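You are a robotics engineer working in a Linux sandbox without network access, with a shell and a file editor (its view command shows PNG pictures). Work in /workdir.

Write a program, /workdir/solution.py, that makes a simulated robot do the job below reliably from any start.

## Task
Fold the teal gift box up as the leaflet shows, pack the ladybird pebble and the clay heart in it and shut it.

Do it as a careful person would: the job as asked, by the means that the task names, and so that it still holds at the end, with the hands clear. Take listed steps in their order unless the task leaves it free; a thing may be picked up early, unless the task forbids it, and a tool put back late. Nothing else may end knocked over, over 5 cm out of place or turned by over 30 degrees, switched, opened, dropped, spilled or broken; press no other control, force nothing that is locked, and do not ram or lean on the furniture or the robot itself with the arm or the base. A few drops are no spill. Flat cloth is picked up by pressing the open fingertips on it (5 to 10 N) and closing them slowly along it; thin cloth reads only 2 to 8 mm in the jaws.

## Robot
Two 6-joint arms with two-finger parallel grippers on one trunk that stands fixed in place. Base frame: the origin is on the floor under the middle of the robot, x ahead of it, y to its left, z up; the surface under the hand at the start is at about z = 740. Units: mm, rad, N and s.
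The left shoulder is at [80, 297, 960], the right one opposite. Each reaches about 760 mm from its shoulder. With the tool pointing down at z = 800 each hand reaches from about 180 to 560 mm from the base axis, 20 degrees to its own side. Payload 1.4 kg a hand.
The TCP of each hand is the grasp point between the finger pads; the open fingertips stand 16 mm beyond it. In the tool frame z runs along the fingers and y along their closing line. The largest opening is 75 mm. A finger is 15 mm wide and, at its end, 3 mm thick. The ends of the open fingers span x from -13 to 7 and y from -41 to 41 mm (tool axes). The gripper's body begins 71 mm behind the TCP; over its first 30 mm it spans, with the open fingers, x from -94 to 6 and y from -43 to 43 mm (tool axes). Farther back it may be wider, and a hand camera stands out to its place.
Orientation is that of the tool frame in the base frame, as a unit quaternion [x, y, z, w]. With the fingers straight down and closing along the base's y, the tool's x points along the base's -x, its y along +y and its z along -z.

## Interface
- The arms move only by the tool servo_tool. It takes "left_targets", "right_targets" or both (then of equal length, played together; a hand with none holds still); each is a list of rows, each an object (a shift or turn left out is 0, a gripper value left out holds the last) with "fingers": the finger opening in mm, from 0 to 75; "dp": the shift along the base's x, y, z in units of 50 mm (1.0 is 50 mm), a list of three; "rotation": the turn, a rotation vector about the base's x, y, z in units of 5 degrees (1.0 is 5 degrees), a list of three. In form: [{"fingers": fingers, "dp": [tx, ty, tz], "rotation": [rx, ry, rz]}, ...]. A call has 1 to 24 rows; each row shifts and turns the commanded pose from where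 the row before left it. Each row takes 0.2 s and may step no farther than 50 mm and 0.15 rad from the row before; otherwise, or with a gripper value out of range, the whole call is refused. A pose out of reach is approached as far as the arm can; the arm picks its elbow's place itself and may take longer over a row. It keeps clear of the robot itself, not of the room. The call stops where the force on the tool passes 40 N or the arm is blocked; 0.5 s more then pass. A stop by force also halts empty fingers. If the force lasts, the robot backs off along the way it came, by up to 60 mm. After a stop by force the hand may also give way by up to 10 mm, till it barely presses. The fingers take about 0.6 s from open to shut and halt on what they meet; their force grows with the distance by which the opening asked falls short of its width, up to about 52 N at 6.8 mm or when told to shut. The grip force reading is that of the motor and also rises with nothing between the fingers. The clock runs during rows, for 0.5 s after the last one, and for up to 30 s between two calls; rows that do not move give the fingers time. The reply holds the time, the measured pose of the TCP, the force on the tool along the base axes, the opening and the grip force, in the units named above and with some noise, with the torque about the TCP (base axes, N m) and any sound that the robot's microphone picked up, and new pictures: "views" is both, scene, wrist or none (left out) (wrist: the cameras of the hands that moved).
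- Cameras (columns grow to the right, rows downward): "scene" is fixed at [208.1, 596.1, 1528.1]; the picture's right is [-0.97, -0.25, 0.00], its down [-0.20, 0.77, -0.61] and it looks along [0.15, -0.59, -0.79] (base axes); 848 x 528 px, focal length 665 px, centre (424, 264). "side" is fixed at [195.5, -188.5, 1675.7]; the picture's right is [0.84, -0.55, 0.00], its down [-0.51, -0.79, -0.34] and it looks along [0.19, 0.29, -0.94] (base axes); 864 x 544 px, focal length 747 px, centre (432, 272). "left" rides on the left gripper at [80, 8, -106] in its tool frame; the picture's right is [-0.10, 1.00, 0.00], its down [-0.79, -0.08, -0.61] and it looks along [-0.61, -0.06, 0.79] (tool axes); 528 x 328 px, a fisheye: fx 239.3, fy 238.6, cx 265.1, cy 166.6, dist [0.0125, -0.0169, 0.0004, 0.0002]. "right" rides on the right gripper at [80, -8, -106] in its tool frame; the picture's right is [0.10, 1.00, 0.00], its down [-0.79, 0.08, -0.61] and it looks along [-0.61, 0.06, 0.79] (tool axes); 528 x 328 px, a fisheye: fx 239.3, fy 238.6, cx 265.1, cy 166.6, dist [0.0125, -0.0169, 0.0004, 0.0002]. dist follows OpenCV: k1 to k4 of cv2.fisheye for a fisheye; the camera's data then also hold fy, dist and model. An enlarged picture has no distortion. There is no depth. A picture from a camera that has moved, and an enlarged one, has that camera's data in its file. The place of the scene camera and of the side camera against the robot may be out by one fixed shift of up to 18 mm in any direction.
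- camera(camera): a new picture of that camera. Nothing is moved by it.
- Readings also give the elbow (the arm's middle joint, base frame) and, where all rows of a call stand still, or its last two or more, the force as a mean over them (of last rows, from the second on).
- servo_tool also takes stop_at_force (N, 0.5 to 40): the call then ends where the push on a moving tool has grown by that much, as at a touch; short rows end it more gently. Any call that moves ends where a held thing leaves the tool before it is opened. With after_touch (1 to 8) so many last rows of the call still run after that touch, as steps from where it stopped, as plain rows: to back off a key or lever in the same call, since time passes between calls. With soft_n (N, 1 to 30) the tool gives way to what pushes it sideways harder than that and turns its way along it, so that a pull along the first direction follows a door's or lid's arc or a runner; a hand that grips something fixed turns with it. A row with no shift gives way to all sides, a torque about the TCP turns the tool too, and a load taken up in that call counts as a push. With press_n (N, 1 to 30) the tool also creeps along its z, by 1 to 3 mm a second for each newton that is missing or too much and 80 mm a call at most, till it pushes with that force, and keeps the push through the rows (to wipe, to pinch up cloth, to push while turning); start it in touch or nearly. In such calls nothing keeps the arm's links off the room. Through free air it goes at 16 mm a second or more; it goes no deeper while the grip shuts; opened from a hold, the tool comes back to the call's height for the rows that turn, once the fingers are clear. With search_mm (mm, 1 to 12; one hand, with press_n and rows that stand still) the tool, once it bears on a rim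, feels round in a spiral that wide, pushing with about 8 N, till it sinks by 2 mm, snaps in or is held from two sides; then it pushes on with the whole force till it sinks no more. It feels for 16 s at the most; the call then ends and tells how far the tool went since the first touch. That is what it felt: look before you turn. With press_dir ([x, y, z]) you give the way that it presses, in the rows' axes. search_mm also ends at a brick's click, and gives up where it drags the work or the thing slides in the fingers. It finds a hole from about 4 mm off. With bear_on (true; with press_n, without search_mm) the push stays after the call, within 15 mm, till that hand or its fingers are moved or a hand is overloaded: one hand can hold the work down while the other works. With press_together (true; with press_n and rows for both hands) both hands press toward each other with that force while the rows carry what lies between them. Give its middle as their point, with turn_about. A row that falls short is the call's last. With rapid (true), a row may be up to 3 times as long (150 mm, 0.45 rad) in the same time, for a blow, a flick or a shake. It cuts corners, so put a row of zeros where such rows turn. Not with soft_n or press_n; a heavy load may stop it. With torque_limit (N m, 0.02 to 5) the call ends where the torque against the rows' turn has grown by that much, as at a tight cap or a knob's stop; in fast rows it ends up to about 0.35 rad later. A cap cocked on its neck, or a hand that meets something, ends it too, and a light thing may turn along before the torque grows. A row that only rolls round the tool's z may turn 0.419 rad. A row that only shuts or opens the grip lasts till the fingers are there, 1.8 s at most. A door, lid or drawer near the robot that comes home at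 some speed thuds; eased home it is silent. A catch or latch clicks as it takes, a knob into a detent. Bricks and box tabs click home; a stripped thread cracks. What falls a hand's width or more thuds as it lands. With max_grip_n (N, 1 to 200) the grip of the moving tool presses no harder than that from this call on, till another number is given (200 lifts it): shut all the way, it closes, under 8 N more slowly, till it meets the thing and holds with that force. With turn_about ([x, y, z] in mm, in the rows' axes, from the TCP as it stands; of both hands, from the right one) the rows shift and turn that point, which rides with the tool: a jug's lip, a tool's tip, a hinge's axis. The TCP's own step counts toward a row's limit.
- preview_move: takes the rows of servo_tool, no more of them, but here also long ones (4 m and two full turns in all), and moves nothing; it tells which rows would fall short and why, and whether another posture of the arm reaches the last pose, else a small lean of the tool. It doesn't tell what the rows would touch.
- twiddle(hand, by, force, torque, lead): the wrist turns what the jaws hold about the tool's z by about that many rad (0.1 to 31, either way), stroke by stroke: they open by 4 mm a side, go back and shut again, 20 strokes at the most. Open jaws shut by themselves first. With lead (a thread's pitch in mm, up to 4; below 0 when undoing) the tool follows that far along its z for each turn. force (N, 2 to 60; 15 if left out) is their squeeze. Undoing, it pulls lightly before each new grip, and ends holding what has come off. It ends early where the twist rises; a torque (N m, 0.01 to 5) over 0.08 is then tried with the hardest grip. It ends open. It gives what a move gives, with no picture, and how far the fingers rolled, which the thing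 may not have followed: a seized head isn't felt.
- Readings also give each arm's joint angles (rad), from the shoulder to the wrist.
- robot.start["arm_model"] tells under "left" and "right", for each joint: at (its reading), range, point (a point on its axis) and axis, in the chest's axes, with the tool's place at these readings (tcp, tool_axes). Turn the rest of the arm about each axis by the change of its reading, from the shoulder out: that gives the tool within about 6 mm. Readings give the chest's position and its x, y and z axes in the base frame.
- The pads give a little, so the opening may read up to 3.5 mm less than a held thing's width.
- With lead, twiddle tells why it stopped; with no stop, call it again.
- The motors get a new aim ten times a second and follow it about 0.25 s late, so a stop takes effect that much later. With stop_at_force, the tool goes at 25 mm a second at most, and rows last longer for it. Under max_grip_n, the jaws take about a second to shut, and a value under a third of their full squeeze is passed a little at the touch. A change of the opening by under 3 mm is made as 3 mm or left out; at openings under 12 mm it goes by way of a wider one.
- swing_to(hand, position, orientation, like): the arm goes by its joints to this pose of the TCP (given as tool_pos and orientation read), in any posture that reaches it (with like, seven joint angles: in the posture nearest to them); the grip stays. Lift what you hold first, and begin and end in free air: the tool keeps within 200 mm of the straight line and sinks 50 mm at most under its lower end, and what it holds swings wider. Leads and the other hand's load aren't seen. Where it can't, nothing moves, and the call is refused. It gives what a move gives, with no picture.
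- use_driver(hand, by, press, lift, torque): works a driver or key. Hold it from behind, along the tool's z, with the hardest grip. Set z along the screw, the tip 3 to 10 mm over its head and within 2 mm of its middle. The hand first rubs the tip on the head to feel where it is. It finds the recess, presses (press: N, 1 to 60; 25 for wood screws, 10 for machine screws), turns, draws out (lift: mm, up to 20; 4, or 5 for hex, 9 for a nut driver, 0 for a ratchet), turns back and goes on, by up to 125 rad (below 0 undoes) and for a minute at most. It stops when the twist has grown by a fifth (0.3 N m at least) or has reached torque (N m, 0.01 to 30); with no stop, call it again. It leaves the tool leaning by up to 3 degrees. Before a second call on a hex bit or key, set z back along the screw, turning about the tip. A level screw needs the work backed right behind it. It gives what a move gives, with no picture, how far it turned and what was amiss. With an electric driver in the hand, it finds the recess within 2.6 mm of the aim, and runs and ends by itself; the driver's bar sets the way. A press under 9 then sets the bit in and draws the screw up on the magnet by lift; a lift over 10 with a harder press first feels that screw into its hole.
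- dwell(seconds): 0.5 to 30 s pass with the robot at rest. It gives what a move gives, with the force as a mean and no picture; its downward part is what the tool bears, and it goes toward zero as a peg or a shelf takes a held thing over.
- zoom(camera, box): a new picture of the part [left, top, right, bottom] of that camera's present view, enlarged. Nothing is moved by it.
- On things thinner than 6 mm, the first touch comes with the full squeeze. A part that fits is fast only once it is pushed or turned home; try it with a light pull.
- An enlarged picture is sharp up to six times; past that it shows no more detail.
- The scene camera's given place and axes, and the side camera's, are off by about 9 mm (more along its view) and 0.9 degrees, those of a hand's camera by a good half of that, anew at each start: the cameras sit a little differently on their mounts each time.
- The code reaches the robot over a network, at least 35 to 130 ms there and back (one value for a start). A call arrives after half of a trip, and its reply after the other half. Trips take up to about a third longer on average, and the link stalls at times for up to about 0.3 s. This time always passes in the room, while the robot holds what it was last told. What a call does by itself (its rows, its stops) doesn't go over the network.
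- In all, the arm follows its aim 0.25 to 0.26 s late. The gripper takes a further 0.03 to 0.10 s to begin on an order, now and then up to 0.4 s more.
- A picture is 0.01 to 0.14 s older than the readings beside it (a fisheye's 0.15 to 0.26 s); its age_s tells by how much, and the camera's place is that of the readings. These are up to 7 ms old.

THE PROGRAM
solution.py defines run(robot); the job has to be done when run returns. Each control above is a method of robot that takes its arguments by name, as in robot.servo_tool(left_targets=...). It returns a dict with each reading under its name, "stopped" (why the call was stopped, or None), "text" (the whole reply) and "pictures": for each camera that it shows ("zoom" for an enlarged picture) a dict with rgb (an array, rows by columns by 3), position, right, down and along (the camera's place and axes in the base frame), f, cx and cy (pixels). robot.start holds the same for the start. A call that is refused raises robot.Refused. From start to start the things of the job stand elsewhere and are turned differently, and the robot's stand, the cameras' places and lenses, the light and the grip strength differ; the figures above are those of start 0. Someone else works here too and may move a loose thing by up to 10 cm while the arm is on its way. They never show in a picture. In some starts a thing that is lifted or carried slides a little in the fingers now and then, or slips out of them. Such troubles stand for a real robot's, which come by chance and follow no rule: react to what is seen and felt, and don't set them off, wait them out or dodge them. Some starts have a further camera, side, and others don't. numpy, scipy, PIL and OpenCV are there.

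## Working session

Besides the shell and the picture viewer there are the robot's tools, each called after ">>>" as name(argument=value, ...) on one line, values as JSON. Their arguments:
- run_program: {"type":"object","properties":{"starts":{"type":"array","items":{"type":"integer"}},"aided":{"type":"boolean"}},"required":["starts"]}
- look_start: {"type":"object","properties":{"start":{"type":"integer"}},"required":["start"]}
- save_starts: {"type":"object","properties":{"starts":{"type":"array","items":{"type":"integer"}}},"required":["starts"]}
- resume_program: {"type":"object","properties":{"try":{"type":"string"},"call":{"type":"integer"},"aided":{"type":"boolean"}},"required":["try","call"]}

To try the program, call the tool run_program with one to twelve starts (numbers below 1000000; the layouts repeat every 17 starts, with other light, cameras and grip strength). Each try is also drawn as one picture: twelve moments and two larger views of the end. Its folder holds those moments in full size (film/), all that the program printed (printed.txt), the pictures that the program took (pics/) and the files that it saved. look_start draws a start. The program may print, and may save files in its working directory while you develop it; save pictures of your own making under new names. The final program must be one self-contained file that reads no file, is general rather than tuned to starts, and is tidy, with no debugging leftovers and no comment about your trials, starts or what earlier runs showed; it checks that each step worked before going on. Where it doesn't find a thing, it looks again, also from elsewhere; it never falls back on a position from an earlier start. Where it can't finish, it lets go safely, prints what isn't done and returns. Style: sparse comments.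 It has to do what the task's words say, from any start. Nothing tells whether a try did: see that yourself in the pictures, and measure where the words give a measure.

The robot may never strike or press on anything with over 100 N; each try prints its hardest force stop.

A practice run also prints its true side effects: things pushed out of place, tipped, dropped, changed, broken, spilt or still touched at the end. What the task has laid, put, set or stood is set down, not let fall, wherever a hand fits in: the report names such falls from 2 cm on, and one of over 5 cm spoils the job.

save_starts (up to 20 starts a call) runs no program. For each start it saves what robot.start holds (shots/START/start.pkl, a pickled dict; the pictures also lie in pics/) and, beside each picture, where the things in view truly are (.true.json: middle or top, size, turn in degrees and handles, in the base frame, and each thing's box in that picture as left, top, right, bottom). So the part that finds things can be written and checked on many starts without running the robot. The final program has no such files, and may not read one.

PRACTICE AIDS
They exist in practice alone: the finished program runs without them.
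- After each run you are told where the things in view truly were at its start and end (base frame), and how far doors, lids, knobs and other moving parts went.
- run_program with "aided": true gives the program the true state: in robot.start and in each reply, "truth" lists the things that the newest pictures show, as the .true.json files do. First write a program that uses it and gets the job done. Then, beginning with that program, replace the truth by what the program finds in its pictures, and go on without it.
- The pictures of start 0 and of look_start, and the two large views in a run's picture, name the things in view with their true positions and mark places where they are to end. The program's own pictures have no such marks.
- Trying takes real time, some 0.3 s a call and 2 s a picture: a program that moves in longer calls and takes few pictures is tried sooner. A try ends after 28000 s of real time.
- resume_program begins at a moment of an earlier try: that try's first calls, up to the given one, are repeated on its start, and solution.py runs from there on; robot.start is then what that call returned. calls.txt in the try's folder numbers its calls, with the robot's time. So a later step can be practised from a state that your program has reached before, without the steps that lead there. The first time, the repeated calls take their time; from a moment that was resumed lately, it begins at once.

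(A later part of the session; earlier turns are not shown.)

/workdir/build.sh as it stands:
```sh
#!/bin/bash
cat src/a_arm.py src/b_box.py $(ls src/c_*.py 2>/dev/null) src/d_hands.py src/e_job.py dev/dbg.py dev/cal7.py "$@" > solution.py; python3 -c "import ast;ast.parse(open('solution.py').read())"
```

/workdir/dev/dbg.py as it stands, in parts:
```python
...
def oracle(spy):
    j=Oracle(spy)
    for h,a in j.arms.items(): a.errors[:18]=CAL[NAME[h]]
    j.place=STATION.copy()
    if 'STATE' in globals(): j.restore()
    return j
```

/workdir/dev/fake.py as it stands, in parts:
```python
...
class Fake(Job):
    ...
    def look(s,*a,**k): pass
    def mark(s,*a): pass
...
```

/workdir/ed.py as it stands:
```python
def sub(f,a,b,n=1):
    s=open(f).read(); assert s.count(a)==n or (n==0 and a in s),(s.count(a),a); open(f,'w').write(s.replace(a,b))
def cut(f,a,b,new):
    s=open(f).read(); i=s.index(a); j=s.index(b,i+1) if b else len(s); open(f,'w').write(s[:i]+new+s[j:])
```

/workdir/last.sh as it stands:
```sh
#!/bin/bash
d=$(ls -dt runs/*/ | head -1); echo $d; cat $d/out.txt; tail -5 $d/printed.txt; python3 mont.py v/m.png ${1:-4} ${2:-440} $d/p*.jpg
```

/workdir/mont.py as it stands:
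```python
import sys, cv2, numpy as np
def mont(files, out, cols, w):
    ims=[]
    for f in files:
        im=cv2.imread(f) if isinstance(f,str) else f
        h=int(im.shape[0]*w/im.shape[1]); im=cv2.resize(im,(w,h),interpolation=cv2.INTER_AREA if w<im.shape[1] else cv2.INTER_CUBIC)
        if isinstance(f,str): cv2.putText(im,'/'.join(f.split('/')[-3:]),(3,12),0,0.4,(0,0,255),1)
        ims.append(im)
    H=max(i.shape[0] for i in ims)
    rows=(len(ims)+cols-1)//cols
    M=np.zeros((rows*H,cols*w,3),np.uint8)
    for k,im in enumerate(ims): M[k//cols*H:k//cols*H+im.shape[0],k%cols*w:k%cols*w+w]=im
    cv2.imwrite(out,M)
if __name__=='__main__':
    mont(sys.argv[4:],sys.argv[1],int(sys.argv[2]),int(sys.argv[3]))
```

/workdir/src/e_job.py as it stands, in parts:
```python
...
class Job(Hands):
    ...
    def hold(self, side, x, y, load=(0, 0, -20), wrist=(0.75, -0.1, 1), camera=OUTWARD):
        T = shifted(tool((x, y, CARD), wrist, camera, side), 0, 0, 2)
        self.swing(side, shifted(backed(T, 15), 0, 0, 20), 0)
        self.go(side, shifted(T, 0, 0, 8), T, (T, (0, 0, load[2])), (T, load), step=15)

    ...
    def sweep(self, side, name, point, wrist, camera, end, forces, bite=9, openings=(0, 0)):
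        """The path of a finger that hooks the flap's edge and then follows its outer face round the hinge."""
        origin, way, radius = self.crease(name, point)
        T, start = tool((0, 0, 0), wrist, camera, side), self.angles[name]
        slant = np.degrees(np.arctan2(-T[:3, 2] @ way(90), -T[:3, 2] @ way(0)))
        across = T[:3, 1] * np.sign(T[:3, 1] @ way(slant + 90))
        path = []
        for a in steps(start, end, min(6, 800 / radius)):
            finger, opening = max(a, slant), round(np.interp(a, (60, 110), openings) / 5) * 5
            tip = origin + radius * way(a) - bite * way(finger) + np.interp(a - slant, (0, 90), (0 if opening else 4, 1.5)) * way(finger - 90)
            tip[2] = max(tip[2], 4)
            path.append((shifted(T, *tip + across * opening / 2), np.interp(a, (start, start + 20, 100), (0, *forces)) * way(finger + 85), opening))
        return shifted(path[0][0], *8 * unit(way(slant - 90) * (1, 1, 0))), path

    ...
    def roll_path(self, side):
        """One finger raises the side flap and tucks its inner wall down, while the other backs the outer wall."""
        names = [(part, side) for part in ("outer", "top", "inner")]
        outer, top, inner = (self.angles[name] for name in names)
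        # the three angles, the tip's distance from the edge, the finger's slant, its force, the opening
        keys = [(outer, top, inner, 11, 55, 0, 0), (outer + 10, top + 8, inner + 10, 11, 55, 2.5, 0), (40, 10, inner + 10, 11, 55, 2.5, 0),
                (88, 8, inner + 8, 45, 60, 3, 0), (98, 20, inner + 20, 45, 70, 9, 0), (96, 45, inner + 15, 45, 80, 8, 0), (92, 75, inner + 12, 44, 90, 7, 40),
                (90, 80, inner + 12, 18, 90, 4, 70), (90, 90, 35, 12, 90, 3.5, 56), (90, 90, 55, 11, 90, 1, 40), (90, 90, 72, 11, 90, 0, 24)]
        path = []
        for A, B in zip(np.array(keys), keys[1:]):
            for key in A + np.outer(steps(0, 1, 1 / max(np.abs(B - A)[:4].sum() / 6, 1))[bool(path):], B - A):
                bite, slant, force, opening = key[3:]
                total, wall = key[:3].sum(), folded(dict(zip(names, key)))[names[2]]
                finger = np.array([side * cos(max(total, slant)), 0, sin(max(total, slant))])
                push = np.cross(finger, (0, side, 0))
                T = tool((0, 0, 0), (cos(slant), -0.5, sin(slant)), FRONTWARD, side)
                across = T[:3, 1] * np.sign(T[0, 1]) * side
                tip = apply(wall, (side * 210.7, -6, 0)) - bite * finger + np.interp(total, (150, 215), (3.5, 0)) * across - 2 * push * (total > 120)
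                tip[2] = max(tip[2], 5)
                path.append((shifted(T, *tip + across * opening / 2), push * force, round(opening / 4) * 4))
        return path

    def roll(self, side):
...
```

```bash
cd /workdir && ./last.sh 4 400 | cut -c1-180
```

```text
runs/053_start7/
   229 4 [201.  -5.  24.] e [ 1.  1. -0.] [ 0. -0. -0.] F [ 2.  0. -2.] o 0.0 g 40.6 [402.0, 1.0, 741.0] -91.0 front=56 back=59 beL=96 iL=19 feR=96 beR=96 tR=4 iR=27
   230 8 [177.  -5.  60.] e [-5.  1.  5.] [0. 2. 1.] F [ 1.  3. -4.] o 0.0 g 40.7 [402.0, 1.0, 741.0] -91.0 front=56 back=59 beL=96 iL=19 feR=96 beR=96 oR=12 tR=11 iR=38
   231 12 [150.  -5.  90.] e [-6.  1.  5.] [0. 2. 1.] F [ 2.  1. -3.] o 0.0 g 40.6 [402.0, 1.0, 741.0] -91.0 front=56 back=59 beL=96 feR=96 beR=96 oR=34 tR=10 iR=36
   232 16 [126.  -6.  98.] e [-7. -0.  4.] [0. 2. 1.] F [ 3.  1. -2.] o 0.0 g 41.3 [402.0, 1.0, 741.0] -91.0 front=56 back=59 beL=96 feR=96 beR=96 oR=50 tR=10 iR=36
   233 20 [106.  -7.  97.] e [-7. -1.  4.] [0. 2. 1.] F [ 2.  1. -0.] o 0.0 g 41.1 [402.0, 1.0, 741.0] -91.0 front=56 back=59 beL=96 feR=96 beR=96 oR=65 tR=8 iR=31
   234 24 [88. -9. 92.] e [-8. -3.  4.] [-0.  2.  1.] F [ 3. -2.  2.] o 0.0 g 40.9 [402.0, 1.0, 741.0] -91.0 front=56 back=59 beL=96 feR=96 beR=96 oR=80 tR=7 iR=29
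   235 28 [73. -7. 87.] e [-9. -1.  5.] [0. 2. 1.] F [ 3. -1.  3.] o 0.0 g 41.2 [402.0, 1.0, 741.0] -91.0 front=56 back=59 beL=96 feR=96 beR=96 oR=91 tR=6 iR=28
   236 32 [58. -9. 80.] e [-11.  -3.   1.] [-0.  2.  1.] F [ 2. -1.  4.] o 0.0 g 40.5 [402.0, 1.0, 741.0] -91.0 front=57 back=59 beL=96 feR=109 beR=111 oR=101 tR=10 iR=34
   237 36 [52. -9. 74.] e [-9. -3. -1.] [-1.  2.  1.] F [ 1. -2.  7.] o 0.0 g 40.6 [402.0, 1.0, 741.0] -91.0 front=57 back=59 beL=96 feR=117 beR=121 oR=103 tR=19 iR=42
   238 40 [52. -9. 68.] e [-7. -3. -3.] [-1.  2.  1.] F [ 1. -1.  5.] o 0.0 g 41.0 [402.0, 1.0, 741.0] -91.0 front=57 back=59 beL=96 feR=112 beR=116 oR=101 tR=38 iR=43
   239 44 [68. -8. 66.] e [-3. -2. -0.] [-1.  1.  0.] F [ 1. -1.  6.] o 24.0 g 0.0 [402.0, 1.0, 741.0] -91.0 front=57 back=59 beL=96 feR=80 beR=82 oR=75 tR=70 iR=43
   240 48 [74. -8. 65.] e [-4. -2.  4.] [-1.  1.  1.] F [ 0. -4.  9.] o 43.5 g 0.2 [402.0, 1.0, 741.0] -91.0 front=58 back=60 beL=96 feR=75 beR=81 oR=65 tR=64 iR=49
   241 52 [99. -9. 48.] e [26. -3. -6.] [-1. -5. -1.] F [ 4. -1.  4.] o 63.8 g 1.0 [402.0, 1.0, 741.0] -91.0 front=59 back=60 beL=96 feR=77 beR=81 oR=36 tR=51 iR=29
   242 56 [ 95. -15.  35.] e [30. -9. -7.] [-2. -6. -1.] F [ 5. -2.  4.] o 60.3 g 0.7 [402.0, 1.0, 741.0] -91.0 front=59 back=60 beL=96 feR=77 beR=81 oR=50 tR=38 iR=24
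   243 60 [109. -14.  29.] e [45. -8.  1.] [-1. -9. -2.] F [ 4. -0.  9.] o 41.9 g 3.3 [402.0, 1.0, 741.0] -91.0 front=59 back=60 beL=96 iL=19 feR=72 beR=81 oR=43 tR=52 iR=21
   244 64 [118. -14.  27.] e [48. -8. 10.] [ -1. -10.  -2.] F [ 5. -2. 14.] o 26.7 g 15.9 [402.0, 1.0, 741.0] -91.0 front=59 back=60 beL=96 iL=19 feR=55 beR=81 oR=40 tR=61 iR=21
245 roll R p [ 84.4 -12.9  52. ] err [ 4.4 -6.9 30. ] F [ 1.8 -7.  21.3] o 2.6 g 53.2 q [ 39.  25. 116.  16. 108.  31.]
246 t=396 roll [403.0, 1.0, 741.0] -90.0 0 front=59 back=60 beL=96 feR=92 beR=92 oR=91 iR=3
254 t=402 look [411.0, -83.0, 786.0] -82.0 18 front=58 back=60 beL=95 oL=3 tL=12 iL=19 feR=96 beR=92 oR=30 tR=8 iR=5
MARK roll 254
```

```bash
cd /workdir && python3 - <<'E'
from ed import *
cut('src/e_job.py','                (88, 8, inner + 8, 45','        path = []','''                (88, 8, inner + 8, 45, 60, 3, 44), (98, 20, inner + 20, 45, 64, 9, 44), (96, 45, inner + 20, 45, 68, 7, 44), (93, 65, inner + 15, 42, 72, 4, 44),
                (90, 75, inner + 12, 18, 80, 3, 60), (90, 90, 35, 12, 90, 3, 52), (90, 90, 55, 11, 90, 1, 40), (90, 90, 72, 11, 90, 0, 24)]
''')
E
cat > dev/x2.py <<'E'
def main(spy):
    j=oracle(spy); j.hold(-1,38,-8,(3,0,-20),(.6,-.15,1))
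    j.trace=4; j.roll(1); j.trace=0; j.look(); j.mark('roll')
E
./build.sh runs/049_start7/mark_ears.txt dev/x2.py
```

```text
(no output)
```

>>> resume_program(try="049_start7", call=225, aided=true)

```text
start 7: the program ran to its end; ended at 399 s after 28 calls; force stops 0; side effects: gift box is still touched; gift box right inner is still touched; picture: runs/054_start7/film.png
truly, at the start (base frame, mm): teal gift box middle [364.0, -8.0, 741.0], turned -98.0 degrees; ladybird pebble middle [286.0, 249.0, 751.0], turned -126.0 degrees; teal gift box inside top [368.0, -8.0, 743.0], turned -98.0 degrees; clay heart middle [290.0, -398.0, 748.0], turned -104.0 degrees; teal gift box right inner wall middle [340.0, -187.0, 741.0], turned to -0.0 degrees (shut 90.0, open 0.0); teal gift box right wall top middle [345.0, -154.0, 741.0], turned to -0.0 degrees (shut 90.0, open 0.0); teal gift box right outer wall middle [349.0, -121.0, 741.0], turned to -0.0 degrees (shut 90.0, open 0.0); teal gift box right back ear middle [428.0, -118.0, 741.0], turned to 0.0 degrees (shut 90.0, open 0.0); teal gift box right lid wing middle [507.0, -122.0, 741.0], turned to 0.0 degrees (shut 90.0, open 0.0); teal gift box right front ear middle [273.0, -98.0, 741.0], turned to -0.0 degrees (shut 90.0, open 0.0); teal gift box left front ear middle [300.0, 103.0, 741.0], turned to -0.0 degrees (shut 90.0, open 0.0); teal gift box front wall middle [286.0, 3.0, 741.0], turned to 0.0 degrees (shut 90.0, open 0.0); teal gift box back wall middle [443.0, -18.0, 741.0], turned to -0.0 degrees (shut 90.0, open 0.0); teal gift box left outer wall middle [379.0, 105.0, 741.0], turned to -0.0 degrees (shut 90.0, open 0.0); teal gift box left wall top middle [384.0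, 139.0, 741.0], turned to -0.0 degrees (shut 90.0, open 0.0); teal gift box lid middle [520.0, -28.0, 741.0], turned to -0.0 degrees (shut 90.0, open 0.0)
truly, at the end (base frame, mm): teal gift box middle [402.0, 1.0, 741.0], turned -91.0 degrees; ladybird pebble middle [286.0, 249.0, 751.0], turned -126.0 degrees; teal gift box inside top [406.0, 1.0, 743.0], turned -91.0 degrees; clay heart middle [290.0, -398.0, 748.0], turned -104.0 degrees; teal gift box right inner wall middle [401.0, -85.0, 813.0], turned to 60.0 degrees (shut 90.0, open 0.0); teal gift box right front ear middle [355.0, -80.0, 777.0], turned to 86.3 degrees (shut 90.0, open 0.0); teal gift box left back ear middle [449.0, 78.0, 777.0], turned to 95.7 degrees (shut 90.0, open 0.0); teal gift box left outer wall middle [403.0, 115.0, 742.0], turned to 0.0 degrees (shut 90.0, open 0.0); teal gift box right wall top middle [401.0, -113.0, 798.0], turned to 37.3 degrees (shut 90.0, open 0.0); teal gift box front wall middle [337.0, 2.0, 767.0], turned to 57.7 degrees (shut 90.0, open 0.0); teal gift box left front ear middle [338.0, 103.0, 766.0], turned to -1.3 degrees (shut 90.0, open 0.0); teal gift box right outer wall middle [401.0, -98.0, 768.0], turned to 59.5 degrees (shut 90.0, open 0.0); teal gift box back wall middle [467.0, 0.0, 768.0], turned to 58.9 degrees (shut 90.0, open 0.0); teal gift box left wall top middle [404.0, 149.0, 742.0], turned to 0.6 degrees (shut 90.0, open 0.0); teal gift box right back ear middle [447.0, -81.0, 777.0], turned to 86.5 degrees (shut 90.0, open 0.0); teal gift box left inner wall middle [404.0, 180.0, 751.0], turned to 18.6 degrees (shut 90.0, open 0.0)
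truly, parts that move: teal gift box right inner wall turns from 90 (shut) to 0 (open) degrees: -0 at the start, -0 to 112.6 on the way, 60 at the end; teal gift box right wall top turns from 90 (shut) to 0 (open) degrees: -0 at the start, -0 to 69.2 on the way, 37.3 at the end; teal gift box right outer wall turns from 90 (shut) to 0 (open) degrees: -0 at the start, -0 to 103.2 on the way, 59.5 at the end; teal gift box right back ear turns from 90 (shut) to 0 (open) degrees: 0 at the start, 0 to 121.1 on the way, 86.5 at the end; teal gift box right lid wing turns from 90 (shut) to 0 (open) degrees: 0 at the start, 0 to 1.3 on the way, 1.3 at the end; teal gift box right front ear turns from 90 (shut) to 0 (open) degrees: -0 at the start, -0 to 116.8 on the way, 86.3 at the end; teal gift box left front ear turns from 90 (shut) to 0 (open) degrees: -0 at the start, -1.3 to -0 on the way, -1.3 at the end; teal gift box front wall turns from 90 (shut) to 0 (open) degrees: 0 at the start, 0 to 57.7 on the way, 57.7 at the end
```

```bash
cd /workdir && ./last.sh 4 400 | cut -c1-180 | tail -n +8
```

```text
   235 28 [92. -5. 77.] e [-9.  1.  6.] [0. 2. 1.] F [ 1. -2.  2.] o 44.5 g 0.2 [402.0, 1.0, 741.0] -91.0 front=56 back=59 beL=96 feR=96 beR=96 oR=90 tR=6 iR=28
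   236 32 [ 80. -11.  69.] e [-8. -5.  0.] [-1.  2.  1.] F [ 2. -0.  3.] o 44.5 g 0.1 [402.0, 1.0, 741.0] -91.0 front=57 back=60 beL=96 feR=109 beR=110 oR=100 tR=9 iR=32
   237 36 [ 74. -11.  63.] e [-6. -5. -2.] [-1.  1.  1.] F [ 1. -1.  6.] o 44.6 g 1.4 [402.0, 1.0, 741.0] -91.0 front=57 back=59 beL=96 feR=117 beR=121 oR=103 tR=18 iR=42
   238 40 [ 75. -11.  60.] e [-4. -5. -1.] [-1.  1.  0.] F [ 2. -2.  5.] o 44.6 g 1.7 [402.0, 1.0, 741.0] -91.0 front=57 back=59 beL=96 feR=115 beR=119 oR=102 tR=32 iR=43
   239 44 [ 75. -10.  59.] e [-2. -4.  0.] [-1.  1.  0.] F [ 3. -3.  4.] o 44.6 g 1.2 [402.0, 1.0, 741.0] -91.0 front=57 back=59 beL=96 feR=111 beR=114 oR=101 tR=41 iR=43
   240 48 [ 77. -11.  53.] e [ 5. -5. -2.] [-1. -0. -0.] F [ 3. -2.  4.] o 51.8 g 0.2 [402.0, 1.0, 741.0] -91.0 front=57 back=60 beL=96 feR=111 beR=115 oR=102 tR=61 iR=41
   241 52 [71. -9. 50.] e [ 5. -3. -2.] [-0. -1.  0.] F [ 3. -3.  4.] o 59.8 g 0.6 [402.0, 1.0, 741.0] -91.0 front=57 back=60 beL=96 feR=111 beR=114 oR=101 tR=65 iR=40
   242 56 [63. -6. 46.] e [ 1. -0.  5.] [-0.  0. -0.] F [ 3. -3.  5.] o 52.0 g 0.0 [402.0, 1.0, 741.0] -91.0 front=57 back=60 beL=96 feR=112 beR=114 oR=102 tR=58 iR=54
   243 60 [67. -6. 29.] e [ 3. -0.  1.] [-0. -0. -0.] F [-1.  1.  3.] o 44.2 g 0.2 [402.0, 1.0, 741.0] -91.0 front=57 back=59 beL=96 feR=97 beR=96 oR=94 tR=66 iR=73
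   244 64 [75. -5. 22.] e [5. 1. 4.] [ 0. -1.  0.] F [ 3. -2.  4.] o 21.8 g 1.3 [402.0, 1.0, 741.0] -91.0 front=57 back=59 beL=96 feR=93 beR=93 oR=91 tR=69 iR=95
245 roll R p [81.6 -4.9 22.1] err [1.6 1.1 0.1] F [-3.   1.9 -1. ] o 8.3 g 53.2 q [ 39.  30. 116.   9. 109.  32.]
246 t=395 roll [402.0, 1.0, 741.0] -90.0 0 front=58 back=59 beL=96 feR=90 beR=90 oR=90 tR=67 iR=113
253 t=399 look [402.0, 1.0, 741.0] -91.0 0 front=58 back=59 beL=96 iL=19 feR=86 beR=86 oR=60 tR=37 iR=60
MARK roll 253
```

```bash
cd /workdir && python3 - <<'E'
from ed import *
cut('src/e_job.py','                (88, 8, inner + 8, 45','        path = []','''                (88, 8, inner + 8, 45, 60, 3, 32), (98, 20, inner + 20, 45, 62, 9, 32), (96, 45, inner + 20, 45, 65, 8.5, 32), (90, 65, inner + 20, 45, 70, 8, 28),
                (90, 92, inner + 20, 45, 76, 7, 26), (90, 92, 55, 35, 84, 4, 26), (90, 90, 72, 15, 90, 0, 24)]
''')
sub('src/e_job.py','push * force, round(opening / 4) * 4','force * push * (total < 180, 1, 1), round(opening / 4) * 4')
E
./build.sh runs/049_start7/mark_ears.txt dev/x2.py
```

```text
(no output)
```

>>> resume_program(try="049_start7", call=225, aided=true)

```text
start 7: the program ran to its end; ended at 399 s after 28 calls; force stops 0; side effects: gift box is still touched; gift box right inner is still touched; picture: runs/055_start7/film.png
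truly, at the start (base frame, mm): teal gift box middle [364.0, -8.0, 741.0], turned -98.0 degrees; ladybird pebble middle [286.0, 249.0, 751.0], turned -126.0 degrees; teal gift box inside top [368.0, -8.0, 743.0], turned -98.0 degrees; clay heart middle [290.0, -398.0, 748.0], turned -104.0 degrees; teal gift box right inner wall middle [340.0, -187.0, 741.0], turned to -0.0 degrees (shut 90.0, open 0.0); teal gift box right wall top middle [345.0, -154.0, 741.0], turned to -0.0 degrees (shut 90.0, open 0.0); teal gift box right outer wall middle [349.0, -121.0, 741.0], turned to -0.0 degrees (shut 90.0, open 0.0); teal gift box right back ear middle [428.0, -118.0, 741.0], turned to 0.0 degrees (shut 90.0, open 0.0); teal gift box right lid wing middle [507.0, -122.0, 741.0], turned to 0.0 degrees (shut 90.0, open 0.0); teal gift box right front ear middle [273.0, -98.0, 741.0], turned to -0.0 degrees (shut 90.0, open 0.0); teal gift box left front ear middle [300.0, 103.0, 741.0], turned to -0.0 degrees (shut 90.0, open 0.0); teal gift box front wall middle [286.0, 3.0, 741.0], turned to 0.0 degrees (shut 90.0, open 0.0); teal gift box back wall middle [443.0, -18.0, 741.0], turned to -0.0 degrees (shut 90.0, open 0.0); teal gift box left outer wall middle [379.0, 105.0, 741.0], turned to -0.0 degrees (shut 90.0, open 0.0); teal gift box left wall top middle [384.0, 139.0, 741.0], turned to -0.0 degrees (shut 90.0, open 0.0); teal gift box lid middle [520.0, -28.0, 741.0], turned to -0.0 degrees (shut 90.0, open 0.0)
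truly, at the end (base frame, mm): teal gift box middle [402.0, 1.0, 741.0], turned -91.0 degrees; ladybird pebble middle [286.0, 249.0, 751.0], turned -126.0 degrees; teal gift box inside top [406.0, 1.0, 743.0], turned -91.0 degrees; clay heart middle [290.0, -398.0, 748.0], turned -104.0 degrees; teal gift box right inner wall middle [401.0, -90.0, 810.0], turned to 59.4 degrees (shut 90.0, open 0.0); teal gift box right front ear middle [355.0, -80.0, 777.0], turned to 85.5 degrees (shut 90.0, open 0.0); teal gift box left back ear middle [448.0, 78.0, 777.0], turned to 95.7 degrees (shut 90.0, open 0.0); teal gift box left outer wall middle [403.0, 115.0, 742.0], turned to 0.0 degrees (shut 90.0, open 0.0); teal gift box front wall middle [337.0, 2.0, 767.0], turned to 58.2 degrees (shut 90.0, open 0.0); teal gift box right wall top middle [401.0, -117.0, 795.0], turned to 42.0 degrees (shut 90.0, open 0.0); teal gift box left front ear middle [339.0, 103.0, 766.0], turned to -1.3 degrees (shut 90.0, open 0.0); teal gift box right outer wall middle [401.0, -100.0, 766.0], turned to 54.4 degrees (shut 90.0, open 0.0); teal gift box back wall middle [467.0, 0.0, 768.0], turned to 59.6 degrees (shut 90.0, open 0.0); teal gift box left wall top middle [404.0, 149.0, 742.0], turned to 0.6 degrees (shut 90.0, open 0.0); teal gift box right back ear middle [447.0, -81.0, 777.0], turned to 85.6 degrees (shut 90.0, open 0.0); teal gift box left inner wall middle [404.0, 180.0, 751.0], turned to 18.6 degrees (shut 90.0, open 0.0)
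truly, parts that move: teal gift box right inner wall turns from 90 (shut) to 0 (open) degrees: -0 at the start, -0 to 112.1 on the way, 59.4 at the end; teal gift box right wall top turns from 90 (shut) to 0 (open) degrees: -0 at the start, -0 to 74.9 on the way, 42 at the end; teal gift box right outer wall turns from 90 (shut) to 0 (open) degrees: -0 at the start, -0 to 102.8 on the way, 54.4 at the end; teal gift box right back ear turns from 90 (shut) to 0 (open) degrees: 0 at the start, 0 to 120 on the way, 85.6 at the end; teal gift box right lid wing turns from 90 (shut) to 0 (open) degrees: 0 at the start, 0 to 1.3 on the way, 1.3 at the end; teal gift box right front ear turns from 90 (shut) to 0 (open) degrees: -0 at the start, -0 to 115.6 on the way, 85.5 at the end; teal gift box left front ear turns from 90 (shut) to 0 (open) degrees: -0 at the start, -1.3 to -0 on the way, -1.3 at the end; teal gift box front wall turns from 90 (shut) to 0 (open) degrees: 0 at the start, 0 to 58.2 on the way, 58.2 at the end
```

```bash
cd /workdir && ./last.sh 4 400 | cut -c1-180 | tail -n +8
```

```text
   235 28 [87. -6. 80.] e [-9.  0.  6.] [0. 2. 1.] F [ 2. -0.  2.] o 31.7 g 0.1 [402.0, 1.0, 741.0] -91.0 front=56 back=59 beL=96 feR=96 beR=96 oR=90 tR=6 iR=29
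   236 32 [ 75. -10.  71.] e [-8. -4.  0.] [-1.  2.  1.] F [ 2. -1.  5.] o 31.8 g 0.1 [402.0, 1.0, 741.0] -91.0 front=57 back=60 beL=96 feR=109 beR=110 oR=100 tR=9 iR=32
   237 36 [ 69. -11.  64.] e [-5. -5. -2.] [-2.  1.  1.] F [ 1. -2.  6.] o 32.0 g 1.6 [402.0, 1.0, 741.0] -91.0 front=57 back=59 beL=96 feR=116 beR=120 oR=103 tR=20 iR=42
   238 40 [ 78. -11.  53.] e [ 4. -5. -9.] [-2. -1. -0.] F [ 0. -0.  5.] o 32.0 g 1.7 [402.0, 1.0, 741.0] -91.0 front=57 back=59 beL=96 feR=98 beR=96 oR=93 tR=73 iR=42
   239 44 [ 77. -11.  55.] e [ 1. -5. -6.] [-1. -0. -0.] F [ 1. -1.  5.] o 28.2 g 1.8 [402.0, 1.0, 741.0] -91.0 front=57 back=59 beL=96 feR=96 beR=96 oR=92 tR=73 iR=45
   240 48 [ 73. -10.  53.] e [-2. -4. -1.] [-1.  0.  0.] F [ 3. -3.  6.] o 28.2 g 1.4 [402.0, 1.0, 741.0] -91.0 front=57 back=60 beL=96 feR=100 beR=100 oR=95 tR=73 iR=45
   241 52 [77. -9. 47.] e [ 4. -3.  0.] [-1. -1. -0.] F [-0. -0.  5.] o 21.8 g 1.4 [402.0, 1.0, 741.0] -91.0 front=57 back=60 beL=96 feR=88 beR=89 oR=87 tR=69 iR=78
   242 56 [75. -8. 38.] e [ 4. -2.  1.] [-0. -1. -0.] F [ 4. -5.  4.] o 22.1 g 1.4 [402.0, 1.0, 741.0] -91.0 front=58 back=60 beL=96 feR=89 beR=88 oR=88 tR=75 iR=81
   243 60 [73. -6. 28.] e [3. 0. 4.] [ 0. -0. -0.] F [ 2. -1.  2.] o 23.8 g 1.2 [402.0, 1.0, 741.0] -91.0 front=58 back=60 beL=96 feR=90 beR=89 oR=89 tR=74 iR=86
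   244 64 [73. -5. 25.] e [2. 1. 4.] [ 0.  0. -0.] F [ 3. -3.  3.] o 23.8 g 0.7 [402.0, 1.0, 741.0] -91.0 front=58 back=60 beL=96 feR=91 beR=89 oR=90 tR=74 iR=87
245 roll R p [81.6 -3.8 25.6] err [1.6 2.2 3.6] F [-1.4  1.5  1.7] o 8.3 g 52.6 q [ 39.  30. 116.  10. 108.  32.]
246 t=395 roll [402.0, 1.0, 741.0] -91.0 0 front=58 back=60 beL=96 feR=90 beR=90 oR=90 tR=68 iR=112
253 t=399 look [402.0, 1.0, 741.0] -91.0 0 front=58 back=60 beL=96 iL=19 feR=86 beR=86 oR=54 tR=42 iR=59
MARK roll 253
```

```bash
cd /workdir && ls && cat build.sh last.sh && wc -l src/* dev/*
```

```text
build.sh
dev
ed.py
last.sh
mont.py
pics
runs
shots
solution.py
src
start0
t1.py
t10.py
t2.py
t3.py
t4.py
t5.py
t6.py
t7.py
t8.py
t9.py
v
#!/bin/bash
cat src/a_arm.py src/b_box.py $(ls src/c_*.py 2>/dev/null) src/d_hands.py src/e_job.py dev/dbg.py dev/cal7.py "$@" > solution.py; python3 -c "import ast;ast.parse(open('solution.py').read())"
#!/bin/bash
d=$(ls -dt runs/*/ | head -1); echo $d; cat $d/out.txt; tail -5 $d/printed.txt; python3 mont.py v/m.png ${1:-4} ${2:-440} $d/p*.jpg
  195 src/a_arm.py
   55 src/b_box.py
  125 src/d_hands.py
  183 src/e_job.py
  138 dev/arm.py
   60 dev/base0.py
   71 dev/base1.py
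    3 dev/cal15.py
    4 dev/cal7.py
   84 dev/dbg.py
   19 dev/e1.py
   24 dev/e2.py
   35 dev/e3.py
   41 dev/fake.py
   36 dev/kin.py
   44 dev/track0.py
   12 dev/util.py
   14 dev/x1.py
    3 dev/x2.py
 1146 total
```

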